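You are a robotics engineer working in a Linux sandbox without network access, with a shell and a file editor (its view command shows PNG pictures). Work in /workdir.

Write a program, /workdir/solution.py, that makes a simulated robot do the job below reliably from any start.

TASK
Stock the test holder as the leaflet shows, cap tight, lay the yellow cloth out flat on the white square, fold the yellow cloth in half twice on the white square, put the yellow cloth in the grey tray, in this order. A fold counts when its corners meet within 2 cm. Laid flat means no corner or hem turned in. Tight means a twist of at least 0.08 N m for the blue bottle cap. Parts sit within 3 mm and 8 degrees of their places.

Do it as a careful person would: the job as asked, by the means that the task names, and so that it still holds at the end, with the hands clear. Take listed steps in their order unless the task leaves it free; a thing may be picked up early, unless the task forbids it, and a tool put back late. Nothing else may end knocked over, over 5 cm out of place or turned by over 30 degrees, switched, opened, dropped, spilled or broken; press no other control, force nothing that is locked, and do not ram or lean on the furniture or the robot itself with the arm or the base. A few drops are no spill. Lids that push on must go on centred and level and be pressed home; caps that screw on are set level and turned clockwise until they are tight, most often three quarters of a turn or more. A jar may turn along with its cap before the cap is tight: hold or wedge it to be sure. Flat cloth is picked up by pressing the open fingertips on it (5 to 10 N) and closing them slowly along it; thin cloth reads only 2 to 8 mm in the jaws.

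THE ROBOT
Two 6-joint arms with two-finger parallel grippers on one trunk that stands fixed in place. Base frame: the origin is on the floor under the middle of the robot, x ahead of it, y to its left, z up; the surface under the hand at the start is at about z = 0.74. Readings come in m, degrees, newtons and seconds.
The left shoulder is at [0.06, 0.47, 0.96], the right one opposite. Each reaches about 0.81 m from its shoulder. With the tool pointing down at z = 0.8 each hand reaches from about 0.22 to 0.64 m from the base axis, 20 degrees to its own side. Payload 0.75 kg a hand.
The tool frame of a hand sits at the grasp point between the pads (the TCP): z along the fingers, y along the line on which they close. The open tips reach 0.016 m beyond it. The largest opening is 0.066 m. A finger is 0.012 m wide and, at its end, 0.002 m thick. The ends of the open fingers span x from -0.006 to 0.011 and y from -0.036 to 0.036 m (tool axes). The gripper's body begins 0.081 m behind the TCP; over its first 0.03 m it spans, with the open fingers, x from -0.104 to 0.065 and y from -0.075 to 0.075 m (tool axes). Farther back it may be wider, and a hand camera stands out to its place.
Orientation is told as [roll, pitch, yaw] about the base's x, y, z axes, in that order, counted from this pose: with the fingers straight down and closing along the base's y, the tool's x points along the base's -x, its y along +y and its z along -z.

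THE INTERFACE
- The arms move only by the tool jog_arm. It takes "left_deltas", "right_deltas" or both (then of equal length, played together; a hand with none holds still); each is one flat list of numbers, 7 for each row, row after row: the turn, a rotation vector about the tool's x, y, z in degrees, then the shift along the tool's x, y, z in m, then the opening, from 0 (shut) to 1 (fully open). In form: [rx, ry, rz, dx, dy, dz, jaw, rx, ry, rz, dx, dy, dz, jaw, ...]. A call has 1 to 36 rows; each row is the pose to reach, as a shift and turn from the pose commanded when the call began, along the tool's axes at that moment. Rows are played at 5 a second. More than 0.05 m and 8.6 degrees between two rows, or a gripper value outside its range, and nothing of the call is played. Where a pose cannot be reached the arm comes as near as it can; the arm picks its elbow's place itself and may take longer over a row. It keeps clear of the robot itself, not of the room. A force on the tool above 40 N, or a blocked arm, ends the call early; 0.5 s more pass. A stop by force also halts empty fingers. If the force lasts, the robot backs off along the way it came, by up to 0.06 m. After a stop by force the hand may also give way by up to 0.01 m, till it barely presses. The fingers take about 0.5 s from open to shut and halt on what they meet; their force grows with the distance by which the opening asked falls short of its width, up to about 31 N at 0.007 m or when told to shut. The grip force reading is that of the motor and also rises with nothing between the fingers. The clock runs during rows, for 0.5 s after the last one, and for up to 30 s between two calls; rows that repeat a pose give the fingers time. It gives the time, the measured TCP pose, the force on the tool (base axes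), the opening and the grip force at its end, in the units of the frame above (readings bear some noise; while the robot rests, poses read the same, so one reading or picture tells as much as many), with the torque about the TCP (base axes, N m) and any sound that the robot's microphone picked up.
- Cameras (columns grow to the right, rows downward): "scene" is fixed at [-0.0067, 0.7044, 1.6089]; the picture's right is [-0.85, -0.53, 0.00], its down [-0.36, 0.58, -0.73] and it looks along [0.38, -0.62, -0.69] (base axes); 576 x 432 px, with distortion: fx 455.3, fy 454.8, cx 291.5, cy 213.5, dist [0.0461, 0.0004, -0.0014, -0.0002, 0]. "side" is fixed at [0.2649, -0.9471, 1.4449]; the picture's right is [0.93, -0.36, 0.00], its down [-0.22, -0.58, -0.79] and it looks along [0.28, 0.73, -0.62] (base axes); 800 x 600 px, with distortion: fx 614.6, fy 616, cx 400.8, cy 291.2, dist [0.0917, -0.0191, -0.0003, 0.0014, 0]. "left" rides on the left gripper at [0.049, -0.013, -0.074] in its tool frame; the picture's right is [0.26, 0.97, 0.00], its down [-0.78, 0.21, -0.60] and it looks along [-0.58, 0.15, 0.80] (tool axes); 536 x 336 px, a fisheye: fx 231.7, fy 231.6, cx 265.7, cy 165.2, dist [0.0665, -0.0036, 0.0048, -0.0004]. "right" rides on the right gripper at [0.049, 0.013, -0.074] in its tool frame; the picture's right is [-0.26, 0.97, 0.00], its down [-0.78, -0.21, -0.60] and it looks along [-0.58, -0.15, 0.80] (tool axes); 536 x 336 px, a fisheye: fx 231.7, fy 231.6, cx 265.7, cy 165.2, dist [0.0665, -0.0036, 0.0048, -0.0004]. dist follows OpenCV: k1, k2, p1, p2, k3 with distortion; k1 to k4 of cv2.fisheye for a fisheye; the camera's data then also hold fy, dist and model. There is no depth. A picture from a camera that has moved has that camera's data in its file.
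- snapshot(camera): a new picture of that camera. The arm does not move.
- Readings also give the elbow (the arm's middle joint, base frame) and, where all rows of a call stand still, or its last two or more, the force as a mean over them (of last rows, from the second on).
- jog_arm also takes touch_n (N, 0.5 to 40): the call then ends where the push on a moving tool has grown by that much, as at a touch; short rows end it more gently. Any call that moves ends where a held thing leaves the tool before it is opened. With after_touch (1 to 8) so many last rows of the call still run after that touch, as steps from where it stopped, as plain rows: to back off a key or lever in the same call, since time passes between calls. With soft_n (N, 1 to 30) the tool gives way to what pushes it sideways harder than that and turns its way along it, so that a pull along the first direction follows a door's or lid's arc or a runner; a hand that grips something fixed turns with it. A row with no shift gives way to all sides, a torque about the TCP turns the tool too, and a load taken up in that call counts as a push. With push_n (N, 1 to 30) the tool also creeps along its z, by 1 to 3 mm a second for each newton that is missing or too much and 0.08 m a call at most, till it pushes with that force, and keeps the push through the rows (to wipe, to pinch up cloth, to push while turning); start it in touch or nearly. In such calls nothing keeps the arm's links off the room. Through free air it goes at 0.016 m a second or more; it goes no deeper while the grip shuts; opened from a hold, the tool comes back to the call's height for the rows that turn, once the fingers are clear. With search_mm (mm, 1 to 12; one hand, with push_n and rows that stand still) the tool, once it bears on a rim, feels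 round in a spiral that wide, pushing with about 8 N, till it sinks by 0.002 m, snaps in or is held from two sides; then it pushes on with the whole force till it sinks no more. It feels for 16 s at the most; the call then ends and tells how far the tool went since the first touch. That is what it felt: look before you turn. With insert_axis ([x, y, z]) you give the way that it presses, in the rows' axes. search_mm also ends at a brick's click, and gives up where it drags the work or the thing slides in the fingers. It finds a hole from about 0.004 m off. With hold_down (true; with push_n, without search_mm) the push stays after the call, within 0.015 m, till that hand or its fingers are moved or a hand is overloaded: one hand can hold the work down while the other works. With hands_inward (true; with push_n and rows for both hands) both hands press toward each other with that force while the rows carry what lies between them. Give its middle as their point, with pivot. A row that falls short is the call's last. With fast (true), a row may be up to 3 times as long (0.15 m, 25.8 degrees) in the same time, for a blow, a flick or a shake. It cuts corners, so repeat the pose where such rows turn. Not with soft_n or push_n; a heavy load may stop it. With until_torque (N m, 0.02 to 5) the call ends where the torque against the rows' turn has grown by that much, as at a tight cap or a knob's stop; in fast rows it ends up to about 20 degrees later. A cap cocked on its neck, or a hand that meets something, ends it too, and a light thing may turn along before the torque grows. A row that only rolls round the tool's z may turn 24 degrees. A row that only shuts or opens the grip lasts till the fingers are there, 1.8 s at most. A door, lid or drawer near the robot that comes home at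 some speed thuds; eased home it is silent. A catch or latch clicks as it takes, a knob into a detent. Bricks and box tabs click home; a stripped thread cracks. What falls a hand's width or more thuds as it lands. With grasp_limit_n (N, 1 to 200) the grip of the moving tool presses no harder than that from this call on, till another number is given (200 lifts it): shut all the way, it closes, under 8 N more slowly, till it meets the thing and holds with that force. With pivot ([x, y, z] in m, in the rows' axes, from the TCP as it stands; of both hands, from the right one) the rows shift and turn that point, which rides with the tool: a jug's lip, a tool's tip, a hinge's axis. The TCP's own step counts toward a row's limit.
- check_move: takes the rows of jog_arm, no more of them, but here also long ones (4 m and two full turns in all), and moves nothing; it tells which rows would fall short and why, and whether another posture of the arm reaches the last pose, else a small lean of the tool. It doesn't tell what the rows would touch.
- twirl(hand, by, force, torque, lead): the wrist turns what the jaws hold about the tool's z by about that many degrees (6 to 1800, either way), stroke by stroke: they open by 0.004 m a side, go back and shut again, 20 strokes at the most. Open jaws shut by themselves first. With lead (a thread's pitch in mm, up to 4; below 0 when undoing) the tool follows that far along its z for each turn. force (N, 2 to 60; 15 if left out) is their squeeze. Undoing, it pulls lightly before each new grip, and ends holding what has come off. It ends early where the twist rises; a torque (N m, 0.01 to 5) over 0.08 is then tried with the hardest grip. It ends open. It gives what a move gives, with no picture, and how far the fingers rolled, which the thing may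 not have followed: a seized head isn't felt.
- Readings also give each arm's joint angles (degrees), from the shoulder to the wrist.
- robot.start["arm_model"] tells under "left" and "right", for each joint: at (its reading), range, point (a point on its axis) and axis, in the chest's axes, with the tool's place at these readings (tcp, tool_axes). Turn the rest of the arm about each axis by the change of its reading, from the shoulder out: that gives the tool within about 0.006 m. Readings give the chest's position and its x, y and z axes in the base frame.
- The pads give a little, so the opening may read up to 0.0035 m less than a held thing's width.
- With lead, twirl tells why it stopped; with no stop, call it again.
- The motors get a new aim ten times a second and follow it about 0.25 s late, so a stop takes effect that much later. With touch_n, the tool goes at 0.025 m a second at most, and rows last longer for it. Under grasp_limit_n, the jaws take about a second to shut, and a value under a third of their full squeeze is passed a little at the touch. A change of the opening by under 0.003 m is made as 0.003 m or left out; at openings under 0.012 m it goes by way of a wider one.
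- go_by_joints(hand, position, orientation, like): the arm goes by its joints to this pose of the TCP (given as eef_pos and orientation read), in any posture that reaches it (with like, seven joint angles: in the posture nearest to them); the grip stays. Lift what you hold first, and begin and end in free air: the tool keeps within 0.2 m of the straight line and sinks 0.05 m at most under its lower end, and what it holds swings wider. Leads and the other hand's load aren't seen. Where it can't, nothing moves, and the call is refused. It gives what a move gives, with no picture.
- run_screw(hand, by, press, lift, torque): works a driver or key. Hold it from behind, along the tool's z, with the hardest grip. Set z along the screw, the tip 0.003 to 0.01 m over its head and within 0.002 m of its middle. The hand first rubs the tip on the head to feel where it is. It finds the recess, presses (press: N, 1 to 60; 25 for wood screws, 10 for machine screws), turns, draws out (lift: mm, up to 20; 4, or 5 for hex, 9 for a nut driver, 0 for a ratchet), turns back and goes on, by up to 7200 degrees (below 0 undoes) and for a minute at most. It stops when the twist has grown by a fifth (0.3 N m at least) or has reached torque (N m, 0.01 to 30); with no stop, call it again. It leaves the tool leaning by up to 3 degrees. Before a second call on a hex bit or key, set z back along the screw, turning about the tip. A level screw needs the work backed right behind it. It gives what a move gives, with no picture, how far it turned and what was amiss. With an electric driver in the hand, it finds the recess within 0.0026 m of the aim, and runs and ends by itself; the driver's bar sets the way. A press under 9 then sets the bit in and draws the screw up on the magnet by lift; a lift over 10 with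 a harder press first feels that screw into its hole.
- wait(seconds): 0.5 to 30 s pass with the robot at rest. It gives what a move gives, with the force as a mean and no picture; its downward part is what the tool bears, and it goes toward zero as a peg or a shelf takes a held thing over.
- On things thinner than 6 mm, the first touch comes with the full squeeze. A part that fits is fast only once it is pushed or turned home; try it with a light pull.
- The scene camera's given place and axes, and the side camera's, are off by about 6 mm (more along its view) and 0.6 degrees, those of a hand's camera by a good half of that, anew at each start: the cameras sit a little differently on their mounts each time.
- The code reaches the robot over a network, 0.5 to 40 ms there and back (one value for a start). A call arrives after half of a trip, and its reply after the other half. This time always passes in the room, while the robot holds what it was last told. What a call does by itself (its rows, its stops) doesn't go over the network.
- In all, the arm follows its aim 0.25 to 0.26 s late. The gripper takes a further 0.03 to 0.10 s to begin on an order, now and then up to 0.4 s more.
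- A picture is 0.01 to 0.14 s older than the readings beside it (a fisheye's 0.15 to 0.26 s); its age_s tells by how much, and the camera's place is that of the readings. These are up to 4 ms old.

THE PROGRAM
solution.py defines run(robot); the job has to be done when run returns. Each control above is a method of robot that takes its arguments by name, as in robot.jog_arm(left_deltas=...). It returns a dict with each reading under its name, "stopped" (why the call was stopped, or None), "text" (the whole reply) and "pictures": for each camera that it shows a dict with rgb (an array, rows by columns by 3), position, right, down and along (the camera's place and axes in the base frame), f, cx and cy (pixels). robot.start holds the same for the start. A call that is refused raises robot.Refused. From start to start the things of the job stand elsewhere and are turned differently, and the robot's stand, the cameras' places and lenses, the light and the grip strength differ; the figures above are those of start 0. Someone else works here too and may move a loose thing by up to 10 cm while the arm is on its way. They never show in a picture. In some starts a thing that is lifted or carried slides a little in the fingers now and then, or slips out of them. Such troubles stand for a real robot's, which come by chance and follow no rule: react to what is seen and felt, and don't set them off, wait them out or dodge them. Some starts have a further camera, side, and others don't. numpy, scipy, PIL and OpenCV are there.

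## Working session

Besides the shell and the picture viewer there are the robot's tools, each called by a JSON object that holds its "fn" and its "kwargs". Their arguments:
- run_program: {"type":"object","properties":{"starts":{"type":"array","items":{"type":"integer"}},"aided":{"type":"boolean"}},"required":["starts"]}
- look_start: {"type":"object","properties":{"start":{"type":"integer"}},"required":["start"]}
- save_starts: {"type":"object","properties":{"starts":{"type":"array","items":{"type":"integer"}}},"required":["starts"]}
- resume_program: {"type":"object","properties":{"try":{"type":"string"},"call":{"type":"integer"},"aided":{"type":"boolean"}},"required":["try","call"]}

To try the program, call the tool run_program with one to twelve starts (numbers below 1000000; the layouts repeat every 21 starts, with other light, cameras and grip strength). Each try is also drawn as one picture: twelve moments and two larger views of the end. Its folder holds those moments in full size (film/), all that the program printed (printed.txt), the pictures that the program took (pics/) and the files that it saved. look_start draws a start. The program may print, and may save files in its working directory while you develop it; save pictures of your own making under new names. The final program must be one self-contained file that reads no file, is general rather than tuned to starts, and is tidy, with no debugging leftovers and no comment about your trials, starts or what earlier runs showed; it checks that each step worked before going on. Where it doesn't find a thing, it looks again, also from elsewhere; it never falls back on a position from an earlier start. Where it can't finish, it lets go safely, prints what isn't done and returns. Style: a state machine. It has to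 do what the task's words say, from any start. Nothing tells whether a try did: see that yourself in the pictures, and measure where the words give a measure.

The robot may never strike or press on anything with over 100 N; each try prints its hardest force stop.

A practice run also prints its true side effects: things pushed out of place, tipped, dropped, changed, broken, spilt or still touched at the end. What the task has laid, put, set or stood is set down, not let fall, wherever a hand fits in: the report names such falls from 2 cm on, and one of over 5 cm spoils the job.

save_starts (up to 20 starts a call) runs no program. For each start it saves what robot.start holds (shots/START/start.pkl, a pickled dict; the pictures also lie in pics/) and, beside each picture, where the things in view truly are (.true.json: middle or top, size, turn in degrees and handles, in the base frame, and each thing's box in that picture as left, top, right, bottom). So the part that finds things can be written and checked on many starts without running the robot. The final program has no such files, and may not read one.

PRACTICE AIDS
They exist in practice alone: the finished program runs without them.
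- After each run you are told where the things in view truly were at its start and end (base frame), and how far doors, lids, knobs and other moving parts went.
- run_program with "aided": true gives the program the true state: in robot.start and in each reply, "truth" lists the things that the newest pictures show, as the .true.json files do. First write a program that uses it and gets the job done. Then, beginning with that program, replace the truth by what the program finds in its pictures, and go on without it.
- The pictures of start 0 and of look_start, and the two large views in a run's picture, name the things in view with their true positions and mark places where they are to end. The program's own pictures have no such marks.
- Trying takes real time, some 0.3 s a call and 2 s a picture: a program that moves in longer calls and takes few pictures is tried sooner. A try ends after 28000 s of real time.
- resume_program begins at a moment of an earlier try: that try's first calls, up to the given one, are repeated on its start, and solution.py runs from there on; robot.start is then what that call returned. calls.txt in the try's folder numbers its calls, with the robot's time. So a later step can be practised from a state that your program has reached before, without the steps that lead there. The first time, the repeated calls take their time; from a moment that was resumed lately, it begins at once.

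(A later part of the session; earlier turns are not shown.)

```bash
cd /workdir; cat src/j_job.py; cat exp/dbg.py; cat tools/build.py
```

```text
# ---------------------------------------------------------------- the job

class Job:
    """The state machine. Each state does one step, checks it, and gives the state that follows.

    survey -> choose_part -> pick_up -> (set_down | seat | put_cap_on -> tighten_cap) -> check_part -> choose_part ...
    -> inspect_cloth -> (spread | fold | fold_again | stow) -> inspect_cloth ... -> check_holder -> finish

    A fault in any state leads to recover, and from there to a new look at the bench or at the cloth.
    """

    MOST_SURVEYS, MOST_CLOTH_LOOKS = 12, 40
    SURVEY_SHIFTS = np.array([[0.0, 0.0, 0.0], [-0.02, 0.04, 0.01], [0.01, -0.04, 0.02]])

    def __init__(self, robot):
        self.place = Workplace(robot)
        self.hands = Hands(self.place)
        self.goal = self.carry = self.spreading = self.outline = self.cloth_at = None
        self.cap_tight = self.stowed = False
        self.folds = -1
        self.surveys = self.misses = self.cloth_looks = 0

    def run(self):
        state = self.survey
        while state:
            note(state=state)
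            try:
                state = state()
            except Exception as fault:
                print(f"{state.__name__.replace('_', ' ')}: {fault}")
                note(fault=fault)
                state = self.recover

    def open_goals(self):
        return [goal for goal in self.place.goals if goal not in self.place.seated or goal.shape is CAP and not self.cap_tight]

    @property
    def stocked(self):
        return bool(self.place.goals) and not self.open_goals()

    # ---- the holder

    def survey(self):
        place = self.place
        if self.surveys == self.MOST_SURVEYS:
            return self.finish
        self.surveys += 1
        views = place.look_round(self.SURVEY_SHIFTS[(self.surveys - 1) % len(self.SURVEY_SHIFTS)])
        if not place.calibrated:
            place.calibrate(views)
        place.find_fixtures(views)
        place.take_stock(views)
        self.cap_tight &= place.goals[1] in place.seated
        self.spreading = self.spreading or Spreading(self.hands)
        if place.heap.any():
            self.cloth_at = np.median(BENCH_GRID.xy[place.heap > 0], axis=0)
        note(survey=self)
        return self.choose_part

    def choose_part(self):
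        """Plan the next carry for the first part of the leaflet that is not yet in its place."""
        place = self.place
        if self.stocked:
            return self.inspect_cloth
        self.goal = goal = self.open_goals()[0]
        if goal in place.seated:
            place.seated.remove(goal)
            place.loose.append(Body(CAP, goal.at(0.002)))
        parts = sorted((part for part in place.loose if part.shape is goal.shape), key=lambda part: norm(part.middle - goal.foot))
        for spare_cloth, part in itertools.product((True, False) if self.misses else (True,), parts):
            with contextlib.suppress(Failed):
                self.carry = Carry(place, Planner(place, part, goal, spare_cloth).next_transfer())
                note(carry=self.carry)
                return self.pick_up
        self.misses += 1
        print(f"the {goal.shape.name} is " + ("out of reach" if parts else "not to be seen"))
        return self.survey if self.misses % 2 else self.uncover

    def uncover(self):
        """Draw the cloth aside, for a part may lie under it or too near it."""
        outline, home = self.hands.find(self.cloth_spots(), 0.003), self.spreading.home
        Tow.plan(self.hands, outline, home if norm(outline.centre - home) > 0.12 else home - [0.06, 0.22], []).run()
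        return self.survey

    def pick_up(self):
        transfer = self.carry.transfer
        self.carry.pick_up()
        self.misses = 0
        if transfer.target is not self.goal:
            return self.set_down
        if self.goal.shape is not CAP:
            return self.seat
        return self.tighten_cap if norm(transfer.part.foot - self.goal.foot) < 0.003 else self.put_cap_on

    def set_down(self):
        self.carry.set_down()
        return self.choose_part

    def seat(self):
        self.carry.seat()
        return self.check_part

    def put_cap_on(self):
        self.carry.set_on_bottle()
        return self.tighten_cap

    def tighten_cap(self):
        self.carry.held = None
        self.cap_tight = Capping(self.place, self.carry.arm).tighten()
        self.carry.let_go()
        return self.check_part

    def check_part(self):
        if not self.place.sits([self.place.look(self.carry.arm)], self.goal):
            raise Moved(f"the {self.goal.shape.name} is not seen in its place")
        self.place.seated.append(self.goal)
        if self.goal.shape is CAP and not self.cap_tight:
            raise Failed("the cap is not tight yet")
        return self.choose_part

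    # ---- the cloth

    def cloth_spots(self):
        square, tray = self.place.square.origin[:2], self.place.tray.origin[:2]
        return [spot for spot in (self.cloth_at, (square + tray) / 2, square, tray) if spot is not None]

    def inspect_cloth(self):
        """See what stage the cloth has reached. Each fold counts only if the stage before it was seen on the square."""
        place = self.place
        if self.cloth_looks == self.MOST_CLOTH_LOOKS:
            return self.finish
        self.cloth_looks += 1
        place.heap[:] = 0.0
        self.outline = outline = self.hands.find(self.cloth_spots(), 0.003 + 0.002 * max(self.folds, 0))
        self.cloth_at, folds, corners = outline.centre, outline.folds(), self.hands.point(outline.box)
        on_square = np.abs(place.square.own(corners)[:, :2]).max() < Square.HALF + 0.012
        note(outline=outline, job=self)
        if folds == self.folds == 2:
            self.stowed = np.abs(place.tray.own(corners)[:, :2]).max() < Tray.HALF + 0.004
            return self.check_holder if self.stowed else self.stow
        self.stowed = False
        if folds is not None and folds <= self.folds + 1 and on_square:
            self.folds = folds
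            return (self.fold, self.fold_again, self.stow)[folds]
        self.folds = -1
        return self.spread

    def spread(self):
        self.cloth_at = self.spreading.step(self.outline)
        return self.inspect_cloth

    def fold(self):
        return self.follow(lambda: Fold.first(self.hands, self.outline, self.spreading.aim), self.outline.centre - [0.05, 0.0])

    def fold_again(self):
        return self.follow(lambda: Flip.plan(self.hands, self.outline), self.outline.centre - [0.0, 0.06])

    def stow(self):
        self.place.find_tray()
        return self.follow(lambda: Stow.plan(self.hands, self.outline), self.place.tray.origin[:2])

    def follow(self, plan, end):
        """Run a course with the cloth; where there is none from how it lies, it is laid out anew."""
        try:
            course = plan()
        except NoWay as fault:
            print(fault)
            self.folds = -1
            return self.spread
        note(course=course)
        course.run()
        self.cloth_at = end
        return self.inspect_cloth

    # ---- the end

    def check_holder(self):
        place = self.place
        views = place.look_at(place.holder.origin)
        place.seated = [goal for goal in place.goals if place.sits(views, goal)]
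        return self.finish if self.stocked else self.survey

    def put_down(self):
        if self.carry and self.carry.held:
                self.carry.put_back()
            self.carry.held = None
        for arm in self.place.arms:
                self.place.free(arm)

    def recover(self):
        self.put_down()
        return self.inspect_cloth if self.stocked else self.survey

    def finish(self):
        self.put_down()
            self.place.park_both()
        steps = {"stock the test holder": self.place.goals and len(self.place.seated) == len(self.place.goals),
                 "tighten the cap": self.cap_tight, "lay the cloth out flat": self.folds >= 0,
                 "fold the cloth twice": self.folds == 2, "put the cloth in the tray": self.stowed}
        left = [step for step, done in steps.items() if not done]
        print("Not done: " + ", ".join(left) if left else "The job is done.")


def run(robot):
    Job(robot).run()


# ---- dev harness
import pickle, traceback, os, re, sys, time
np.set_printoptions(precision=3,suppress=True,linewidth=190,legacy='1.25') if int(np.__version__.split('.')[0])>1 else np.set_printoptions(precision=3,suppress=True,linewidth=190)
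class Rec:
    def __init__(s,robot):
        s._r=robot; s.start=robot.start; s.Refused=robot.Refused; s.log=[]; s.tag=''; s.things={}; s.t=0; s.see(robot.start)
    def see(s,r):
        s.t=r.get('t',s.t)
        if r.get('truth') and r.get('pictures'): s.truth=r['truth']
    def __getattr__(s,name):
        if name=='truth': return None
        f=getattr(s._r,name)
        def call(**kw):
            try: r=f(**kw)
            except s.Refused as e:
                s.log.append((name,kw,{'refused':str(e)},s.tag)); raise
            q=dict(r); q['pictures']={c:{k:(cv2.imencode('.png',v)[1] if k=='rgb' else v) for k,v in p.items()} for c,p in r.get('pictures',{}).items()}
            if name!='snapshot' and not q['pictures']: q.pop('truth',None)
            s.see(r); s.log.append((name,kw,q,s.tag)); return r
        return call
    def save(s): pickle.dump((s.start,s.log),open('log.pkl','wb'))
D=type('D',(),dict(rb=None,views=[],shots=[],job=None,states=[]))
def thing(name):
    r=[t for t in D.rb.truth or [] if t['name']==name]
    return r[0] if r else None
def mm(x): return (np.array(x)*1e3).round().astype(int).tolist()
def cloth_truth():
    c=thing('yellow cloth')
    if not c: return None
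    C=np.array(c['own_corners']); d=sorted(norm(C[i]-C[j]) for i in range(4) for j in range(i)); e=sorted(norm((C[i]-C[j])[:2]) for i in range(4) for j in range(i))
    return 'open',c['lies_open'],'top',mm(c['top_z']-.74),'d3',mm(d),'dxy',mm(e),'z',mm(C[:,2]-.74)
def snapshot_job(job):
    """all that is needed to go on from here in a resumed run"""
    W=job.place; b=lambda x:(x.shape.name,x.foot,x.axis)
    return dict(x=W.estimate.x,cov=W.estimate.cov,bench=W.bench,clutter=W.clutter.astype(np.float16),heap=W.heap.astype(np.float16),bare=W.bare,fix=[(k.origin,k.axes) for k in (W.holder,W.tray,W.square)],
        loose=[b(x) for x in W.loose],seated=[W.goals.index(g) for g in W.seated],jaws=[a.jaw for a in W.arms],commands=[(a.command,a.astray) for a in W.arms],tried=list(job.spreading.tried),
        job={k:getattr(job,k) for k in ('cap_tight','stowed','folds','surveys','misses','cloth_looks','cloth_at')})
def restore(job,c):
    W=job.place; W.estimate.x,W.estimate.cov=c['x'],c['cov']; W.calibrated=True
    for a in W.arms: a.offsets=W.estimate[a.hand+' joints']
    W.bench,W.clutter,W.heap,W.bare=c['bench'],c['clutter'].astype(float),c['heap'].astype(float),c['bare']
    W.holder,W.tray,W.square=[k(*v) for k,v in zip((Holder,Tray,Square),c['fix'])]
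    W.loose=[Body({s.name:s for s in GRIP_HEIGHT}[n],f_,a_) for n,f_,a_ in c['loose']]
    W.goals=W.holder.stock(); W.seated=[W.goals[k] for k in c['seated']]
    job.__dict__.update(c['job']); job.spreading=Spreading(job.hands); job.spreading.tried=list(c['tried'])
def note(*a,views=None,state=None,fault=None,survey=None,carry=None,course=None,outline=None,job=None,snap=None):
    rb=D.rb
    if a: print('     ',*a)
    if views: D.views=views
    if state:
        rb.tag=state.__name__; J=state.__self__
        if rb.tag in ('choose_part','inspect_cloth','survey') and J.spreading:
            D.states.append((len(rb.log)+D.base,round(rb.t,1),rb.tag,snapshot_job(J)))
    if fault: print('FAULT',len(rb.log)+D.base,[(a.hand[0],a.reply['stopped'][:70]) for a in D.job.place.arms if a.reply.get('stopped')]); (isinstance(fault,Failed) or traceback.print_exc(file=sys.stdout))
    if fault and not isinstance(fault,Failed): raise KeyboardInterrupt
    if survey:
        W=survey.place; print(len(rb.log)+D.base,rb.t,'SURVEY bench',round(W.bench,4),'sq',mm(W.square.origin[:2]),'aim',mm(survey.spreading.aim),'tray',mm(W.tray.origin[:2]),'seated',len(W.seated),' '.join(f"{b.shape.name}{mm(b.middle)}{round(angle_between(b.axis,UP)) or ''}" for b in W.loose).replace(', ',','))
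    if carry:
        T=carry.transfer; print(len(rb.log)+D.base,rb.t,T.part.shape.name,T.arm.hand,mm(T.part.middle),'direct' if T.target is D.job.goal else mm(T.target.middle),'lean',[round(angle_between(x[1][:,2],-UP)) for x in (T.pick,T.place)],'askew',round(abs(90-angle_between(T.part.axis,T.pick[1][:,1]))))
    if course:
        C=course; print('  ',type(C).__name__,round(C.cost,1),[(p.arm.hand[0],mm(p.spot),round(wrap(p.heading))) for p in C.pinches],'turn',round(C.turn),'way',getattr(C,'way',''))
        if D.shots: D.shots[-1]['marks']+=[(p.spot,p.heading) for p in C.pinches]
    if snap: t=rb.tag; rb.tag='snap'; rb.snapshot(camera=snap.hand); rb.tag=t
    if outline:
        O=outline; a=O.axis_near(0); W=job.place
        print(len(rb.log)+D.base,rb.t,'CLOTH',O.folds(),round(O.share,2),'' if O.whole else 'PART',mm(O.centre),round(a),mm(O.widths(a)),mm(O.widths(a+90)),'gaps',mm(O.gaps),'sq',mm(np.abs(W.square.own(at_height(O.box,0))[:,:2]).max()),'tray',mm(np.abs(W.tray.own(at_height(O.box,0))[:,:2]).max()),'\n    true',*cloth_truth() or '')
        g=CLOTH_GRID; tot=np.zeros(g.shape+(3,)); w=np.zeros(g.shape)
        for v in D.views:
            seen,rgb=g.look(v,W.bench+.003); k=(0.3/norm(at_height(g.xy[seen],.74)-v.t))**8; tot[seen]+=rgb*k[:,None]; w[seen]+=k
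        D.shots.append(dict(im=np.clip(tot/(w[...,None]+1e-9),0,255).astype(np.uint8),border=O.border,centre=O.centre,area=O.share,true=thing('yellow cloth'),call=len(rb.log)+D.base,marks=[],mask=O.mask))
    if state and os.path.exists('/workdir/exp/stop.txt'):
        try: stop=eval(open('/workdir/exp/stop.txt').read() or 'False',dict(globals(),J=state.__self__,S=state.__name__,t=rb.t))
        except Exception: stop=False
        if stop: print('STOPPED'); raise KeyboardInterrupt
def run(robot):
    sys.stdout=open('out.txt','w',buffering=1); D.rb=rb=Rec(robot); D.base=0; st=int(re.search(r'start(\d+)',os.getcwd()).group(1))
    try:
        if robot.start['t']>1:
            import glob
            for f in sorted(glob.glob(f'/workdir/runs/*_start{st}/states.pkl'),reverse=True):
                start,S=pickle.load(open(f,'rb')); m=[x for x in S if abs(x[1]-robot.start['t'])<0.06]
                if m: break
            D.base,_,name,c=m[0]; rb.start=start; D.job=job=Job(rb); restore(job,c); r=rb.wait(seconds=0.5)
            for a,j,(cmd,astray) in zip(job.place.arms,c['jaws'],c['commands']): a.read(r); a.jaw,a.command,a.astray=j,cmd,astray
            print('RESUMED',f,name); first=getattr(job,name); survey=job.survey
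            def once(): del job.survey; return first
            once.__self__=job; job.survey=once
        else: D.job=job=Job(rb)
        job.run()
    except BaseException: traceback.print_exc(file=sys.stdout,limit=0 if isinstance(sys.exc_info()[1],KeyboardInterrupt) else None)
    finally:
        print('END',len(rb.log)+D.base,rb.t); rb.save(); pickle.dump(D.shots,open('shots.pkl','wb')); pickle.dump((dict(rb.start),D.states),open('states.pkl','wb'))
"""build.py: lib.py only; build.py dev [files]: solution.py with the harness; build.py final: the clean program"""
import sys,glob,re
txt=''.join(open(p).read() for p in sorted(glob.glob('/workdir/src/[a-y]_*.py')))
open('/workdir/lib.py','w').write(txt+'\n\ndef note(*a,**k):\n    if a and VERBOSE: print("   ",*a)\nVERBOSE=False\n')
if len(sys.argv)>1:
    if sys.argv[1]=='final': txt=re.sub(r'^ *note\(.*\n','',txt,flags=re.M)
    else: txt+=''.join(open(a).read() for a in ['/workdir/exp/dbg.py']+sys.argv[2:])
    compile(txt,'solution.py','exec')
    open('/workdir/solution.py','w').write(txt)
```

```bash
cd /workdir; cat src/c_views.py src/d_shapes.py
```

```text
# ---------------------------------------------------------------- cameras and their calibration

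def picture_axes(picture):
    return nearest_rotation(np.stack([picture["right"], picture["down"], picture["along"]], 1))


class Estimate:
    """Named groups of unknowns with one joint covariance."""

    def __init__(self):
        self.x, self.cov, self.slots = np.zeros(0), np.zeros((0, 0)), {}

    def add(self, name, values, sigmas):
        if name not in self.slots:
            self.slots[name] = np.arange(len(values)) + len(self.x)
            self.x, self.cov = np.r_[self.x, values], np.pad(self.cov, (0, len(values)))
        slot = self.slots[name]
        self.x[slot], self.cov[slot], self.cov[:, slot] = values, 0.0, 0.0
        self.cov[slot, slot] = np.square(sigmas)

    def __getitem__(self, name):
        return self.x[self.slots[name]]

    def __contains__(self, name):
        return name in self.slots


class Camera:
    """A hand's camera: its lens, its place on the hand, and what the fingers hide from it."""

    BENCH = np.array([72.0, 128.0, 92.0])

    def __init__(self, arm, picture, estimate):
        self.arm, self.estimate, self.lens = arm, estimate, Lens(picture)
        p, R = arm.pose
        self.told = R.T @ picture_axes(picture), R.T @ (picture["position"] - p)
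        self.gains = np.ones(3)
        rows, columns = picture["rgb"].shape[:2]
        self.size = columns, rows
        estimate.add(arm.hand + " joints", np.zeros(6), np.radians([0.7, 0.7, 0.7, 3.0, 3.0, 3.0]))
        estimate.add(arm.hand + " camera", np.zeros(6), [0.005] * 3 + [0.003] * 3)

    @property
    def mount(self):
        own = self.estimate[self.arm.hand + " camera"]
        return rotation(own[:3]) @ self.told[0], self.told[1] + own[3:]

    def sight_depth(self, opening):
        """For each pixel, how far the camera sees before a finger is in the way."""
        R, t = self.mount
        margin = 0.001 + 1.5 * np.sqrt(np.diag(self.estimate.cov)[self.estimate.slots[self.arm.hand + " camera"][4]])
        u, v = np.meshgrid(np.arange(1, self.size[0], 3), np.arange(1, self.size[1], 3))
        rays = self.lens.directions(np.stack([u, v], -1))
        depth = np.where(rays[..., 2] > 0.42, 9.0, 0.0).astype(np.float32)
        rays = rays @ R.T
        for reach in np.arange(0.125, 0.012, -0.003):
            depth[(finger_distance(t + rays * reach, opening) < margin) & (depth > 0)] = reach
        depth = cv2.resize(depth, None, fx=3, fy=3, interpolation=cv2.INTER_NEAREST)
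        depth = cv2.erode(depth, np.ones((3, 3), np.uint8))[:self.size[1], :self.size[0]]
        depth[:2] = depth[-2:] = depth[:, :2] = depth[:, -2:] = 0
        return depth

    def balance(self, rgb):
        """Colour gains that give the green bench top its usual colour."""
        red, green, blue = np.moveaxis(rgb[::3, ::3].astype(float), -1, 0)
        bench = (green > 1.35 * red) & (green > 1.15 * blue) & (green > 35)
        if bench.sum() > 400:
            self.gains = self.BENCH / np.median(rgb[::3, ::3][bench], axis=0)
        return self.gains.astype(np.float32)


class View:
    """A picture of a hand's camera, and where that camera truly stood according to the estimate."""

    def __init__(self, camera, picture):
        arm = camera.arm
        self.camera, self.lens, self.opening = camera, camera.lens, arm.opening
        self.rgb = np.ascontiguousarray(picture["rgb"])
        self.gains = camera.balance(self.rgb)
        self.slip = np.zeros(6)
        R = picture_axes(picture) @ camera.told[0].T
        q = arm.chain.posture(picture["position"] - R @ camera.told[1], R)
        self.q = (q + arm.q) / 2 if q is not None and np.abs(q - arm.q).max() < 0.006 else arm.q.copy()
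        self.locate()

    def locate(self):
        """Work out the camera's pose and how it depends on the estimate (turn first, then shift)."""
        estimate, arm, mount = self.camera.estimate, self.camera.arm, self.camera.mount
        q = self.q + estimate[arm.hand + " joints"]
        p, axes = arm.chain.pose(q)
        R, t = axes @ mount[0], p + axes @ mount[1]
        J = arm.chain.jacobian(q, t)[[3, 4, 5, 0, 1, 2]]
        self.gain = np.zeros((6, len(estimate.x)))
        self.gain[:, estimate.slots[arm.hand + " joints"]] = J
        self.gain[:, estimate.slots[arm.hand + " camera"]] = np.kron(np.eye(2), axes)
        self.play = np.diag(np.square([2e-4] * 3 + [1e-4] * 3)) + J @ J.T * np.radians(0.04) ** 2
        self.R, self.t = rotation(self.slip[:3]) @ R, t + self.slip[3:]
        axes = self.R @ mount[0].T
        self.tool = self.t - axes @ mount[1], axes

    def depth(self):
        return self.camera.sight_depth(self.opening)

    @property
    def clear(self):
        return self.depth > 1

    def pixels(self, X):
        return self.lens.pixels((np.asarray(X) - self.t) @ self.R)

    def sees(self, X, uv=None):
        return sample(self.depth, self.pixels(X) if uv is None else uv) > norm(X - self.t) - 0.002

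    def colours(self, uv):
        return sample(self.rgb, uv).astype(np.float32) * self.gains

    def rays(self, uv):
        return self.lens.directions(uv) @ self.R.T


def spot_features(view):
    points, descriptors = cv2.SIFT_create(1200, contrastThreshold=0.012).detectAndCompute(
        cv2.cvtColor(view.rgb, cv2.COLOR_RGB2GRAY), view.clear.astype(np.uint8))
    if len(points) < 3:
        return np.tile(UP, (3, 1)), np.zeros((3, 128), np.float32)
    uv = np.array([point.pt for point in points]) - 0.25
    return view.lens.directions(uv), np.sqrt(descriptors / descriptors.sum(1, keepdims=True))


def pair_features(first, second):
    """Mutually nearest descriptors of two pictures, and how clearly each pair stands out."""
    likeness = first[1] @ second[1].T
    rows, best = np.arange(len(likeness)), likeness.argmax(1)
    mutual = likeness.argmax(0)[best] == rows
    top = likeness[rows, best]
    likeness[rows, best] = -1
    ratio = np.sqrt(np.maximum(1 - top, 0) / np.maximum(1 - likeness.max(1), 1e-6))
    keep = mutual & (ratio < 0.9)
    return rows[keep], best[keep], ratio[keep]


def chain_features(views, features, pairs, slack, clearness):
    """Join the pairs that agree with the cameras' poses into tracks: (track, view, direction) for each sighting."""
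    first = np.cumsum([0] + [len(f[0]) for f in features])
    links = [np.zeros((0, 2), int)]
    for (i, j), (a, b, ratio) in pairs.items():
        ray_a, ray_b = features[i][0][a], features[j][0][b]
        plane = unit(np.cross(views[j].t - views[i].t, ray_a @ views[i].R.T))
        good = (ratio < clearness) & (np.abs(np.sum(plane * (ray_b @ views[j].R.T), 1)) < slack)
        good &= (ray_a[:, 2] > 0.3) & (ray_b[:, 2] > 0.3)
        if slack > 0.02 and good.sum() >= 10:
            _, agree = cv2.findEssentialMat(ray_a[good, :2] / ray_a[good, 2:], ray_b[good, :2] / ray_b[good, 2:],
                                            np.eye(3), cv2.RANSAC, 0.99, 0.004, 300)
            good[good] = False if agree is None else agree[:, 0] > 0
        if good.sum() >= (10 if slack > 0.02 else 4):
            links.append(np.stack([first[i] + a[good], first[j] + b[good]], 1))
    links = np.vstack(links)
    graph = sparse.coo_matrix((np.ones(len(links)), links.T), shape=(first[-1],) * 2)
    track = sparse.csgraph.connected_components(graph, directed=False)[1]
    view = np.repeat(np.arange(len(views)), np.diff(first))
    seen = np.zeros((track.max() + 1, len(views)), int)
    np.add.at(seen, (track, view), 1)
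    keep = ((seen.max(1) == 1) & (seen.sum(1) >= 2))[track]
    return np.unique(track[keep], return_inverse=True)[1], view[keep], np.vstack([f[0] for f in features])[keep]


def adjust_bundle(estimate, prior, views, track, seen_by, directions, tolerance):
    """Fit the estimate to tracks of features. Returns how many sightings agree in each view."""
    def sightings():
        R, t = np.array([v.R for v in views]), np.array([v.t for v in views])
        return np.einsum("nij,nj->ni", R[seen_by], directions), t[seen_by]

    def per_track(values):
        total = np.zeros((track.max() + 1,) + values.shape[1:])
        np.add.at(total, track, values)
        return total

    if len(track) < 50:
        return np.zeros(len(views), int)
    rays, origins = sightings()
    across = np.eye(3) - rays[:, :, None] * rays[:, None, :]
    A = per_track(across) + 1e-9 * np.eye(3)
    points = np.linalg.solve(A, per_track(across @ origins[:, :, None]))[..., 0]
    usable = (np.linalg.eigvalsh(A)[:, 0] > 0.01) & (np.abs(points - [0.65, 0.0, 0.88]) < [0.45, 1.1, 0.22]).all(1)
    keep = usable[track]
    if keep.sum() < 50:
        return np.zeros(len(views), int)
    track, seen_by, directions = np.unique(track[keep], return_inverse=True)[1], seen_by[keep], directions[keep]
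    points, count, n = points[usable], len(views), len(estimate.x)
    focal, information = views[0].lens.focal[0], np.linalg.inv(prior[1])
    for step in range(16):
        rays, origins = sightings()
        distance = norm(points[track] - origins)[:, None]
        u = (points[track] - origins) / distance
        miss = (u - rays) * focal
        weight = 1 / (1 + (norm(miss) / max(0.5, tolerance * 0.7 ** step)) ** 2) / 0.45 ** 2
        by_point = (np.eye(3) - u[:, :, None] * u[:, None, :]) / distance[:, :, None] * focal
        by_pose = np.concatenate([skew(rays) * focal, -by_point], 2)
        point_t, pose_t = (J.transpose(0, 2, 1) * weight[:, None, None] for J in (by_point, by_pose))
        V = np.linalg.inv(per_track(point_t @ by_point) + 100 * np.eye(3))
        pull = per_track(point_t @ miss[:, :, None])
        W = np.zeros((len(points), count, 6, 3))
        W[track, seen_by] = pose_t @ by_point
        W = W.reshape(len(points), 6 * count, 3)
        WV = (W @ V).transpose(1, 0, 2).reshape(6 * count, -1)
        S, g = -WV @ W.transpose(1, 0, 2).reshape(6 * count, -1).T, -WV @ pull.ravel()
        P, b = np.zeros((n + 6 * count,) * 2), np.zeros(n + 6 * count)
        P[:n, :n], b[:n] = information, information @ (estimate.x - prior[0])
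        for k, view in enumerate(views):
            mine, block, own = seen_by == k, slice(6 * k, 6 * k + 6), slice(n + 6 * k, n + 6 * k + 6)
            S[block, block] += (pose_t[mine] @ by_pose[mine]).sum(0)
            g[block] += (pose_t[mine] @ miss[mine, :, None]).sum(0)[:, 0]
            P[own, own] = np.linalg.inv(view.play)
            b[own] = P[own, own] @ view.slip
        M = np.hstack([np.vstack([v.gain for v in views]), np.eye(6 * count)])
        covariance = np.linalg.inv(M.T @ S @ M + P)
        change = -covariance @ (M.T @ g + b)
        points = points - (V @ (pull + W.transpose(0, 2, 1) @ (M @ change)[:, None]))[..., 0]
        estimate.x, estimate.cov = estimate.x + change[:n], covariance[:n, :n]
        for k, view in enumerate(views):
            view.slip = view.slip + change[n + 6 * k:n + 6 * k + 6]
            view.locate()
    return np.bincount(seen_by[norm(miss) < 1.0], minlength=count)


def calibrate(estimate, views):
    """Find the joint offsets and camera mounts from what the hand cameras' pictures have in common."""
    prior = estimate.x.copy(), estimate.cov.copy()
    features = [spot_features(view) for view in views]
    pairs = {(i, j): pair_features(features[i], features[j])
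             for i, j in itertools.combinations(range(len(views)), 2) if norm(views[i].t - views[j].t) < 0.5}
    for slack, clearness, tolerance in ((0.2, 0.8, 20.0), (0.012, 0.85, 3.0), (0.005, 0.9, 1.0)):
        agreeing = adjust_bundle(estimate, prior, views, *chain_features(views, features, pairs, slack, clearness), tolerance)
    return agreeing



# ---------------------------------------------------------------- colours and shapes

def likeness(colour, rgb):
    """How much balanced colours look like a named one, from 0 to 1."""
    red, green, blue = np.moveaxis(np.log(rgb + 8), -1, 0)
    r, b, light = red - green, blue - green, green - np.log(136.0)
    neutral = lambda: ramp(r, -0.42, -0.25) * ramp(r, 0.4, 0.25) * ramp(b, -0.42, -0.28) * ramp(b, 0.35, 0.2)
    return {
        "bench": lambda: ramp(r, -0.22, -0.36) * ramp(b, 0.0, -0.12) * ramp(b, -0.62, -0.48) * ramp(light, -1.2, -0.9),
        "green": lambda: ramp(r, -0.5, -0.75) * ramp(b, -0.2, -0.4),
        "yellow": lambda: ramp(r, -0.45, -0.25) * ramp(r, 0.5, 0.35) * ramp(b - r, -0.1, -0.3),
        "cloth": lambda: ramp(r, -0.3, -0.1) * ramp(r, 0.65, 0.5) * ramp(b - r, -0.15, -0.35),
        "orange": lambda: ramp(r, 0.2, 0.4),
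        "blue": lambda: ramp(b, 0.1, 0.3) * ramp(r, -0.1, -0.3),
        "white": lambda: neutral() * ramp(light, -0.9, -0.5),
        "black": lambda: ramp(r, -0.4, -0.25) * ramp(b, 0.35, 0.2) * ramp(light, -0.6, -0.9),
        "glass": lambda: ramp(b, -0.2, -0.08) * ramp(b, 0.35, 0.2) * ramp(light, -0.7, -0.4),
    }[colour]()


class Shape:
    """A turned shape. Each node of its outline, from the foot's middle round to the top's middle,
    is a height and a radius in mm and the colour from there to the next node."""

    def __init__(self, name, nodes):
        self.name = name
        self.heights, self.radii = 0.001 * np.array([node[:2] for node in nodes], float).T
        self.colours = [node[2] for node in nodes[:-1]]
        self.length, self.radius = self.heights.max(), self.radii.max()
        bends = np.abs(np.diff(np.arctan2(np.diff(self.heights), np.diff(self.radii))))
        self.rings = [k + 1 for k, bend in enumerate(bends) if bend > 0.6 or self.colours[k] != self.colours[k + 1]]

    def radius_at(self, height):
        return np.interp(height, np.maximum.accumulate(self.heights[1:-1]), self.radii[1:-1])

    def stretches(self):
        nodes = np.stack([self.heights, self.radii], 1)
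        return zip(nodes, nodes[1:], self.colours)

    def skin(self):
        """Points on the surface, their normals and their colours."""
        points, normals, colours = [], [], []
        for (h0, r0), (h1, r1), colour in self.stretches():
            span = np.hypot(h1 - h0, r1 - r0)
            count = int(np.ceil(span / 0.012)) if colour and span > 0.004 else 0
            for s in (np.arange(count) + 0.5) / max(count, 1):
                points.append(circle(8) * (r0 + (r1 - r0) * s) + UP * (h0 + (h1 - h0) * s))
                normals.append((circle(8) * (h1 - h0) - UP * (r1 - r0)) / span)
                colours += [colour] * 8
        return np.vstack(points), np.vstack(normals), np.array(colours)


class Body:
    """A turned shape somewhere in the room."""

    def __init__(self, shape, foot, axis=UP):
        self.shape, self.foot, self.axis = shape, np.array(foot, float), unit(axis)

    def at(self, height):
        return self.foot + self.axis * height

    @property
    def middle(self):
        return self.at(self.shape.length / 2)

    @property
    def skin(self):
        return self.shape.skin()[0] @ frame_around(self.axis).T + self.foot

    def moved(self, p, R):
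        return Body(self.shape, p + R @ self.foot, R @ self.axis)

    def seen_from(self, p, R):
        return self.moved(-R.T @ p, R.T)

    def distance(self, X):
        """Roughly how far points lie outside the body; below 0 inside."""
        height = (X - self.foot) @ self.axis
        out = norm(X - self.foot - height[..., None] * self.axis) - self.shape.radius_at(height)
        beyond = np.maximum(-height, height - self.shape.length)
        return np.minimum(np.maximum(out, beyond), 0) + np.hypot(np.maximum(out, 0), np.maximum(beyond, 0))

    def edges(self, eye):
        """Points on the lines that the body shows from there, and the lines' directions."""
        shape, frame = self.shape, frame_around(self.axis)
        x, y, level = (eye - self.foot) @ frame
        points, tangents = [], []
        for h, r in zip(shape.heights[shape.rings], shape.radii[shape.rings]):
            ring = circle(int(8 + r * 1500))
            points.append(ring * r + UP * h)
            tangents.append(np.cross(UP, ring))
        for (h0, r0), (h1, r1), _ in shape.stretches():
            cosine = (r0 + (r1 - r0) / (h1 - h0) * (level - h0)) / np.hypot(x, y) if h1 - h0 > 0.003 else 1
            count = int((h1 - h0) / 0.002)
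            for angle in np.arccos(cosine) * np.array([-1, 1]) if abs(cosine) < 0.95 else []:
                out = toward(np.degrees(np.arctan2(y, x) + angle))
                line = out * (r1 - r0) + UP * (h1 - h0)
                points.append(out * r0 + UP * h0 + np.outer((np.arange(count) + 0.5) / count, line))
                tangents.append(np.tile(unit(line), (count, 1)))
        return self.foot + np.vstack(points) @ frame.T, np.vstack(tangents) @ frame.T


def in_sight(view, points, bodies):
    """Which points neither a finger nor one of some bodies hides."""
    seen = view.sees(points)
    steps = np.r_[0.001:0.01:0.002, 0.01:0.12:0.004]
    along = points[:, None] + unit(view.t - points)[:, None] * steps[:, None]
    for body in bodies:
        if norm(body.middle - points).min() < 0.15:
            seen &= body.distance(along).min(1) > -0.0003
    return seen


def find_lines(view, points, tangents, reach, width=None):
    """Look across lines of a model for edges in the picture, or for bright stripes of a given width.
    Gives where they were found, the direction across, and how clear each is."""
    uv = view.pixels(points)
    along = unit(view.pixels(points + 1e-4 * tangents) - uv)
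    across = np.stack([-along[:, 1], along[:, 0]], 1)
    offsets = np.linspace(-reach, reach, 2 * int(np.ceil(reach / 0.5)) + 1)
    spots = uv[:, None] + across[:, None] * offsets[:, None]

    def colour(shift):
        return sum(view.colours(spots + (across * np.reshape(shift, (-1, 1)) + along * k)[:, None]) for k in (-1, 0, 1)) / 3

    if width is None:
        half = max(0.9, reach / 5)
        strength = norm(colour(half) - colour(-half))
    else:
        shifted = view.pixels(points + width * np.cross(UP, tangents))
        half = np.maximum(0.8 * np.abs(np.sum((shifted - uv) * across, 1)), 1.3)
        first, second, middle = (colour(k * half)[..., 0] for k in (-1, 1, 0))
        third = (colour(0.3 * half)[..., 0] + colour(-0.3 * half)[..., 0] + middle) / 3
        strength = 2 * np.sqrt(np.maximum(third - first, 0) * np.maximum(third - second, 0))
    peak = (strength[:, 1:-1] >= strength[:, :-2]) & (strength[:, 1:-1] > strength[:, 2:])
    best = 1 + np.argmax(peak * strength[:, 1:-1] * np.exp(-(offsets[1:-1] / reach) ** 2), 1)
    before, top, after = (strength[np.arange(len(uv)), best + k] for k in (-1, 0, 1))
    offset = offsets[best] + (offsets[1] - offsets[0]) * np.clip((after - before) / (2 * (2 * top - before - after) + 1e-6), -0.5, 0.5)
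    return uv + across * offset[:, None], across, peak.any(1) * ramp(top, 5, 30)


def fit_motion(views, lines, centre, freedoms, reaches=(0.006, 0.003, 0.0015, 0.001)):
    """The small motion about a centre that lays a model's lines on those in the pictures.
    `lines(view, p, R)` gives groups of points, tangents and stripe width for the model so moved, and each row
    of `freedoms` is a likely turn and shift. Gives the motion and the share of the lines that were met."""
    freedoms, amounts = np.array(freedoms, float), np.zeros(len(freedoms))
    p, R, met = np.zeros(3), np.eye(3), 0.0
    for reach in reaches:
        rows = [np.zeros((0, len(freedoms) + 3))]
        for view in views:
            scale = view.lens.focal[0] / norm(centre - view.t)
            for points, tangents, width in lines(view, p, R):
                if len(points):
                    found, across, clear = find_lines(view, points, tangents, max(reach * scale, 1.6), width)
                    uv = view.pixels(points)
                    moves = np.cross(freedoms[:, None, :3], points - centre) + freedoms[:, None, 3:]
                    slopes = np.sum((view.pixels(points + 0.01 * moves) - uv) * across, -1).T / 0.01
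                    miss = np.sum((found - uv) * across, 1) + slopes @ amounts
                    rows.append(np.column_stack([slopes, miss, clear, np.full(len(uv), max(reach * scale / 3, 0.6))]))
        rows = np.vstack(rows)
        slopes, (miss, clear, spread) = rows[:, :-3], rows[:, -3:].T
        for _ in range(5):
            weight = clear / (1 + ((miss - slopes @ amounts) / spread) ** 2) / (2 * spread) ** 2
            amounts = np.linalg.solve(slopes.T * weight @ slopes + np.eye(len(freedoms)), slopes.T * weight @ miss)
        R = rotation(amounts @ freedoms[:, :3])
        p = centre + amounts @ freedoms[:, 3:] - R @ centre
        met = np.sum((clear > 0.1) & (np.abs(miss - slopes @ amounts) < 1.0)) / (len(miss) + 10)
    return p, R, met


def shifts(*vectors):
    return [np.r_[0.0, 0.0, 0.0, vector] for vector in vectors]


def turns(*vectors):
    return [np.r_[np.radians(vector), 0.0, 0.0, 0.0] for vector in vectors]


def fit_body(views, body, centre, freedoms, others=(), **options):
    """A body moved to where its edges lie in the pictures, and how well they agree."""
    def lines(view, p, R):
        moved = body.moved(p, R)
        points, tangents = moved.edges(view.t)
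        seen = in_sight(view, points, [moved, *others])
        return [(points[seen], tangents[seen], None)]

    p, R, met = fit_motion(views, lines, centre, freedoms, **options)
    return body.moved(p, R), met


BOTTLE = Shape("bottle", [(0, 0, "white"), (0, 17, "white"), (22.5, 17, "blue"), (44.5, 17, "white"), (50.5, 17, "white"),
                          (59.5, 8.5, "white"), (70, 8.3, "white"), (70, 0)])
CAP = Shape("cap", [(0, 0, None), (0, 9.5, "blue"), (0, 12.4, "blue"), (14.7, 12.4, "blue"), (14.7, 0)])
LOUPE = Shape("loupe", [(0, 0, None), (0, 13.8, "black"), (14, 13.8, "black"), (23, 11, "black"), (29.4, 11.2, None),
                        (29.4, 8.8, "glass"), (29.4, 0)])
BRUSH = Shape("brush", [(0, 0, "orange"), (0, 4.8, "orange"), (70, 4.8, "white"), (82, 4, "black"), (96, 4.8, "black"), (96, 0)])
CELL = Shape("cell", [(0, 0, None), (0, 7, "green"), (35, 7, "yellow"), (49, 7, "yellow"), (49, 0)])
```

```bash
cd /workdir; cat src/e_scene.py
```

```text
# ---------------------------------------------------------------- finding things on the bench

class Grid:
    """A patch of the bench, seen from above, in square cells."""

    def __init__(self, low, high, cell):
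        self.low, self.cell = np.array(low[:2], float), cell
        self.xy = np.stack(np.meshgrid(*(np.arange(low[k], high[k], cell) for k in (0, 1))), -1)
        self.shape = self.xy.shape[:2]

    def read(self, values, X):
        return sample(values.astype(np.float32), (np.asarray(X)[..., :2] - self.low) / self.cell)

    def look(self, view, z):
        """Which cells, raised to a height, a view sees, and their colours."""
        X = at_height(self.xy, z).astype(np.float32)
        uv = view.pixels(X)
        seen = view.sees(X, uv)
        return seen, view.colours(uv[seen])

    def vote(self, views, z, *colours):
        """For each colour, the share of the views that show it at each cell; near views count more."""
        total, weights = np.zeros((len(colours),) + self.shape, np.float32), np.zeros(self.shape, np.float32)
        for view in views:
            seen, rgb = self.look(view, z)
            weight = np.minimum(0.3 / norm(at_height(self.xy[seen], z) - view.t), 1.0) ** 3
            weights[seen] += weight
            for layer, colour in zip(total, colours):
                layer[seen] += weight * likeness(colour, rgb)
        return total / (weights + 0.15)

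    def peaks(self, values, least, apart, most):
        tops = (values >= least) & (values == ndimage.maximum_filter(values, int(apart / self.cell) * 2 + 1))
        cells = np.argwhere(tops)[np.argsort(-values[tops])[:most]]
        return [tuple(cell) for cell in cells]

    def match(self, values, pattern, reach, yaws, most):
        """Places and yaws, best first, at which a pattern (a function of its own x and y) suits a map."""
        steps = np.arange(-int(reach / self.cell), int(reach / self.cell) + 1) * self.cell
        around = at_height(np.stack(np.meshgrid(steps, steps), -1), 0.0)
        scores = []
        for yaw in yaws:
            own = around @ about("z", yaw)
            kernel = pattern(np.abs(own[..., 0]), np.abs(own[..., 1])).astype(np.float32)
            kernel /= np.where(kernel > 0, (kernel > 0).sum(), (kernel < 0).sum())
            scores.append(cv2.filter2D(values, -1, kernel, borderType=cv2.BORDER_CONSTANT))
        return [(self.xy[cell], yaws[np.argmax([score[cell] for score in scores])])
                for cell in self.peaks(np.max(scores, 0), 0.25, 0.02, most)]


BENCH_GRID = Grid([0.24, -0.78], [0.80, 0.52], 0.003)


def nearest_views(views, point, count=7):
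    return sorted((view for view in views if view.sees(point)), key=lambda view: norm(view.t - point))[:count]


class Fixture:
    """A flat thing on the bench: its origin at the bench's height, and its axes."""

    def __init__(self, origin, axes):
        self.origin, self.axes = np.array(origin, float), axes

    def moved(self, p, R):
        return type(self)(p + R @ self.origin, R @ self.axes)

    def place(self, own):
        return self.origin + np.asarray(own) @ self.axes.T

    def own(self, X):
        return (X - self.origin) @ self.axes

    def border(self, half_x, half_y, z):
        """Points along the sides of a rectangle round the origin, and the sides' directions."""
        corners = np.array([[-half_x, -half_y, z], [half_x, -half_y, z], [half_x, half_y, z], [-half_x, half_y, z]])
        sides, share = np.roll(corners, -1, 0) - corners, np.linspace(0.08, 0.92, 16)
        points = corners[:, None] + sides[:, None] * share[:, None]
        return self.place(points.reshape(-1, 3)), np.repeat(unit(sides), len(share), 0) @ self.axes.T

    def fit(self, views, freedoms, others=(), **options):
        p, R, met = fit_motion(views, lambda view, p, R: self.moved(p, R).lines(view, others), self.origin, freedoms, **options)
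        return self.moved(p, R), met

    @classmethod
    def find(cls, views, whiteness, z, grid=BENCH_GRID):
        """The best fitting one in some views, or None."""
        freedoms = shifts(*np.diag([0.01, 0.01, 0.005])) + turns(UP * 5)
        found = [cls(at_height(xy, z), about("z", yaw + flip)).fit(nearest_views(views, at_height(xy, z)), freedoms,
                                                                    reaches=(0.01, 0.007, 0.004, 0.002, 0.001))
                 for xy, yaw in grid.match(whiteness, cls.pattern, cls.REACH, cls.YAWS, 3) for flip in cls.FLIPS]
        best, met = max(found, key=lambda pair: pair[1], default=(None, 0.0))
        return best if met > 0.4 else None


class Square(Fixture):
    """The white square of tape."""

    HALF, TAPE = 0.15, 0.01
    REACH, YAWS, FLIPS = 0.24, range(-45, 45, 5), [0]

    @classmethod
    def pattern(cls, x, y):
        off = np.abs(np.maximum(x, y) - cls.HALF)
        return (off < 0.005) * 1.0 - ((off > 0.015) & (off < 0.025))

    def lines(self, view, others):
        points, tangents = self.border(self.HALF, self.HALF, 0.0)
        seen = view.sees(points)
        return [(points[seen], tangents[seen], self.TAPE)]


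class Tray(Fixture):
    """The grey tray."""

    HALF, WALL, HEIGHT, FLOOR = 0.0875, 0.004, 0.022, 0.003
    REACH, YAWS, FLIPS = 0.15, range(-45, 45, 5), [0]

    @classmethod
    def pattern(cls, x, y):
        out = np.maximum(x, y) - cls.HALF
        return (out < 0) * 1.0 - ((out > 0.003) & (out < 0.015))

    def lines(self, view, others):
        points, tangents = self.border(self.HALF - self.WALL / 2, self.HALF - self.WALL / 2, self.HEIGHT)
        seen = view.sees(points)
        return [(points[seen], tangents[seen], self.WALL)]

    def distance(self, X):
        x, y, z = np.moveaxis(self.own(X), -1, 0)
        off = np.abs(np.maximum(np.abs(x), np.abs(y)) - self.HALF + self.WALL / 2) - self.WALL / 2
        return np.maximum(off, z - self.HEIGHT)


class Holder(Fixture):
    """The test holder: a plate with a socket for each part (x, y, the rim's middle radius and height, in mm)."""

    HALF_X, HALF_Y, PLATE, WALL, CAP_HEIGHT = 0.038, 0.08, 0.006, 0.003, 0.0615
    REACH, YAWS, FLIPS = 0.11, range(-90, 90, 6), [0, 180]
    SOCKETS = [(BOTTLE, 6.7, 52.0, 19.5, 28), (LOUPE, 12.4, 3.8, 16.5, 18), (BRUSH, -23.8, 4.2, 7.5, 34),
               (CELL, -16.0, -29.9, 9.5, 26), (CELL, 15.9, -46.2, 9.5, 26), (CELL, -16.1, -63.9, 9.5, 26)]
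    TUBES = [Shape("socket", [(0, 0, None), (0, r + 1.5, None), (h, r + 1.5, None), (h, 0)]) for *_, r, h in SOCKETS]

    @classmethod
    def pattern(cls, x, y):
        out = np.maximum(x - cls.HALF_X, y - cls.HALF_Y)
        return (out < 0) * 1.0 - ((out > 0.004) & (out < 0.016))

    @property
    def tubes(self):
        return [Body(tube, self.place([x / 1000, y / 1000, 0.0])) for tube, (_, x, y, _, _) in zip(self.TUBES, self.SOCKETS)]

    def stock(self):
        """The parts as they sit when the holder is stocked, in the leaflet's order."""
        bottle, *others = [Body(socket[0], tube.at(self.PLATE)) for socket, tube in zip(self.SOCKETS, self.tubes)]
        return [bottle, Body(CAP, bottle.at(self.CAP_HEIGHT)), *others]

    def tube_at(self, point):
        return min(self.tubes, key=lambda tube: norm((tube.foot - point)[:2]))

    def lines(self, view, others):
        tubes, groups = self.tubes, []
        for tube in tubes:
            ring = circle(int(12 + 2000 * tube.shape.radius))
            points = tube.at(tube.shape.length) + ring * (tube.shape.radius - self.WALL / 2)
            seen = in_sight(view, points, [other for other in tubes if other is not tube] + list(others))
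            groups.append((points[seen], np.cross(UP, ring[seen])))
        return [(np.vstack([g[0] for g in groups]), np.vstack([g[1] for g in groups]), self.WALL)]

    def distance(self, X):
        x, y, z = np.moveaxis(self.own(X), -1, 0)
        return np.maximum.reduce([np.abs(x) - self.HALF_X, np.abs(y) - self.HALF_Y, z - self.PLATE])


def resting(shape, xy, z, axis):
    """A part that stands or lies on a surface, with its middle over a point."""
    lift = shape.length / 2 if abs(axis[2]) > 0.5 else shape.radius
    return Body(shape, at_height(xy, z + lift) - np.asarray(axis) * shape.length / 2, axis)


def colour_fit(views, bodies, floor=None, hiders=()):
    """For several poses of one shape: how well the pictures show its colours there and, given the height
    of the bench, bare bench round it."""
    points, normals, colours = bodies[0].shape.skin()
    frames, feet = np.array([frame_around(body.axis) for body in bodies]), np.array([body.foot for body in bodies])
    points, normals = points @ frames.swapaxes(1, 2) + feet[:, None], normals @ frames.swapaxes(1, 2)
    if floor is not None:
        ends = np.array([[body.at(0.0), body.at(body.shape.length)] for body in bodies])
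        ring = circle(12)
        end = ends[np.arange(len(ends))[:, None], np.argmax(ring @ ends.swapaxes(1, 2), 2)]
        points = np.hstack([points, at_height(end + ring * (bodies[0].shape.radius + 0.007), floor)])
        normals = np.hstack([normals, np.broadcast_to(ring * 0.9 + UP * 0.1, (len(bodies), 12, 3))])
        colours = np.r_[colours, ["bench"] * 12]
    names = sorted(set(colours))
    agree, weights = np.zeros((2, len(names), len(bodies)))
    for view in views:
        uv = view.pixels(points)
        seen = in_sight(view, points.reshape(-1, 3), hiders).reshape(uv.shape[:2]) if hiders else view.sees(points, uv)
        weight = seen * ramp(np.sum(normals * unit(view.t - points), -1), 0.15, 0.8)
        rgb = view.colours(uv)
        for k, name in enumerate(names):
            mine = colours == name
            agree[k] += np.sum(weight[:, mine] * likeness(name, rgb[:, mine]), 1)
            weights[k] += np.sum(weight[:, mine], 1)
    shares = (agree + 0.3) / (weights + 0.5)
    return np.exp(np.log(0.05 + 0.95 * shares).mean(0))


def settle(views, body, others=(), wide=0.004):
    """A resting part fitted to the pictures, and how well its edges agree."""
    freedoms = shifts(*np.diag([wide, wide, 0.0015 if len(views) > 2 else 0.0002])) + turns(UP * 6)
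    return fit_body(views, body, body.middle, freedoms, others)


def best_pose(views, shape, xy, colour, bench):
    """The resting pose of a part that best explains a spot of one of its colours, and a score for it."""
    points, _, colours = shape.skin()
    marks = points[colours == colour, 2] - shape.length / 2
    nudges = 0.004 * np.array(list(itertools.product((-1, 0, 1), (-1, 0, 1), [0])))
    results = [(0.0, None)]
    for axes in ([UP], [-UP], circle(24)):
        poses = [resting(shape, at_height(xy, 0.0) - axis * mark + nudge, bench, axis) for axis in axes
                 for mark in np.linspace(marks.min(), marks.max(), 3) for nudge in (nudges[4:5] if len(axes) > 1 else nudges)]
        scores = colour_fit(views, poses, bench)
        if scores.max() > 0.3:
            best = poses[np.argmax(scores)]
            if len(axes) > 1:
                poses = [resting(shape, best.middle + best.axis * slide + nudge * 0.6, bench, about("z", turn) @ best.axis)
                         for slide in np.linspace(-0.25, 0.25, 9) * shape.length for turn in (-6, 0, 6) for nudge in nudges[::2]]
                best = poses[np.argmax(colour_fit(views, poses, bench))]
            clearest = sorted(views, key=lambda view: -colour_fit([view], [best], bench)[0])[:4]
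            body, met = settle(clearest, best)
            results.append((met * colour_fit(clearest, [body], bench)[0], body))
    return max(results, key=lambda pair: pair[0])


def any_pose(views, shape, spot, colour, others):
    """The pose, however tilted, in which a part best explains a spot of one of its colours, and a score for it."""
    points, _, colours = shape.skin()
    marks = points[colours == colour, 2]
    axes = [toward(heading) * np.sin(np.radians(tilt)) + UP * np.cos(np.radians(tilt))
            for tilt in range(0, 181, 18) for heading in np.linspace(0, 360, 2 + int(22 * np.sin(np.radians(tilt))))[1:]]
    poses = [Body(shape, spot - axis * mark, axis) for axis in axes for mark in np.linspace(marks.min(), marks.max(), 4)]
    random, starts, results = np.random.default_rng(0), [], []
    for k in np.argsort(-colour_fit(views, poses)):
        if len(starts) < 5 and all(angle_between(poses[k].axis, start.axis) > 40 for start in starts):
            starts.append(poses[k])
    for body in starts:
        for size in (1.0, 0.7, 0.4):
            changes = zip(random.normal(0, 0.004 * size, (80, 3)), unit(body.axis + random.normal(0, 0.007 * size / shape.length, (80, 3))))
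            poses = [body] + [Body(shape, body.middle + shift - axis * shape.length / 2, axis) for shift, axis in changes]
            body = poses[np.argmax(colour_fit(views, poses))]
        for _ in range(2):
            freedoms = shifts(*np.eye(3) * 0.003) + turns(*frame_around(body.axis).T[:2] * 0.3 / shape.length)
            body, met = fit_body(views, body, body.middle, freedoms, others)
        results.append((met * colour_fit(views, [body], hiders=others)[0], body))
    return max(results, key=lambda pair: pair[0])


def large_patches(mask, area, grid=BENCH_GRID):
    patches = ndimage.label(mask)[0]
    return mask & (np.bincount(patches.ravel()) * grid.cell ** 2 > area)[patches]


def colour_spots(views, shape, colour, z, free, grid=BENCH_GRID):
    """Where a colour shows at some height in a patch of about a part's size: how clearly, and the place."""
    share, size = grid.vote(views, z, colour)[0], shape.radius / grid.cell
    blob = cv2.GaussianBlur(share, None, 0.5 * size) - 1.4 * cv2.GaussianBlur(share, None, 3 * size)
    spots = [(blob[cell], at_height(grid.xy[cell], z)) for cell in grid.peaks(blob * free, 0.1, 0.015, 8)]
    return [(strength, spot) for strength, spot in spots if len(nearest_views(views, spot)) >= 2]


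def distinct(found, wanted, least):
    """The best of some scored parts, as many of each shape as are wanted, no two in one place."""
    parts = []
    for score, body in sorted(found, key=lambda pair: -pair[0]):
        if score > least and sum(part.shape is body.shape for part in parts) < wanted.count(body.shape):
            if all(part.distance(body.middle) > 0.002 for part in parts):
                parts.append(body)
    return parts


def find_resting(views, bench, free, shape):
    """Scored poses in which a part may stand, either way up, or lie on the bench."""
    colour, heights = {BOTTLE: ("blue", (0.033, 0.02)), CAP: ("blue", (0.012,)), LOUPE: ("black", (0.012,)),
                       BRUSH: ("orange", (0.006,)), CELL: ("yellow", (0.045, 0.008))}[shape]
    return [best_pose(nearest_views(views, spot, 6), shape, spot, colour, bench)
            for height in heights for _, spot in colour_spots(views, shape, colour, bench + height, free)]


def find_strayed(views, bench, free, shape, parts, tubes):
    """Scored poses in which a part may have come to rest on or against something, away from the known parts."""
    colour = {BOTTLE: "blue", CAP: "blue", LOUPE: "black", BRUSH: "orange", CELL: "green"}[shape]
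    spots = [spot for height in np.arange(0.006, 0.06, 0.008) for spot in colour_spots(views, shape, colour, bench + height, free)]
    chosen = []
    for _, spot in sorted(spots, key=lambda pair: -pair[0]):
        if all(norm(spot - other) > 0.03 for other in chosen) and all(part.distance(spot) > 0.005 for part in parts):
            chosen.append(spot)
    found = [any_pose(nearest_views(views, spot, 6), shape, spot, colour, parts + tubes) for spot in chosen[:4]]
    return [(0.85 * score, body) for score, body in found if all(part.distance(body.middle) > 0.002 for part in parts)]


def skyline(views, bench, grid=BENCH_GRID):
    """How high things may stand in each cell: no view sees bare bench through them."""
    heights, solid = np.zeros(grid.shape), np.ones(grid.shape, bool)
    for height in np.r_[0.004:0.06:0.008, 0.06:0.16:0.016]:
        X = at_height(grid.xy[solid], bench + height)
        through, seen = np.zeros((2, len(X)))
        for view in views:
            uv = view.pixels(X)
            sees = view.sees(X, uv)
            seen += sees
            through += sees * likeness("bench", view.colours(uv))
        solid[solid] = (through < 0.9) & (seen >= 2)
        heights[solid] = height + 0.004
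    return heights
```

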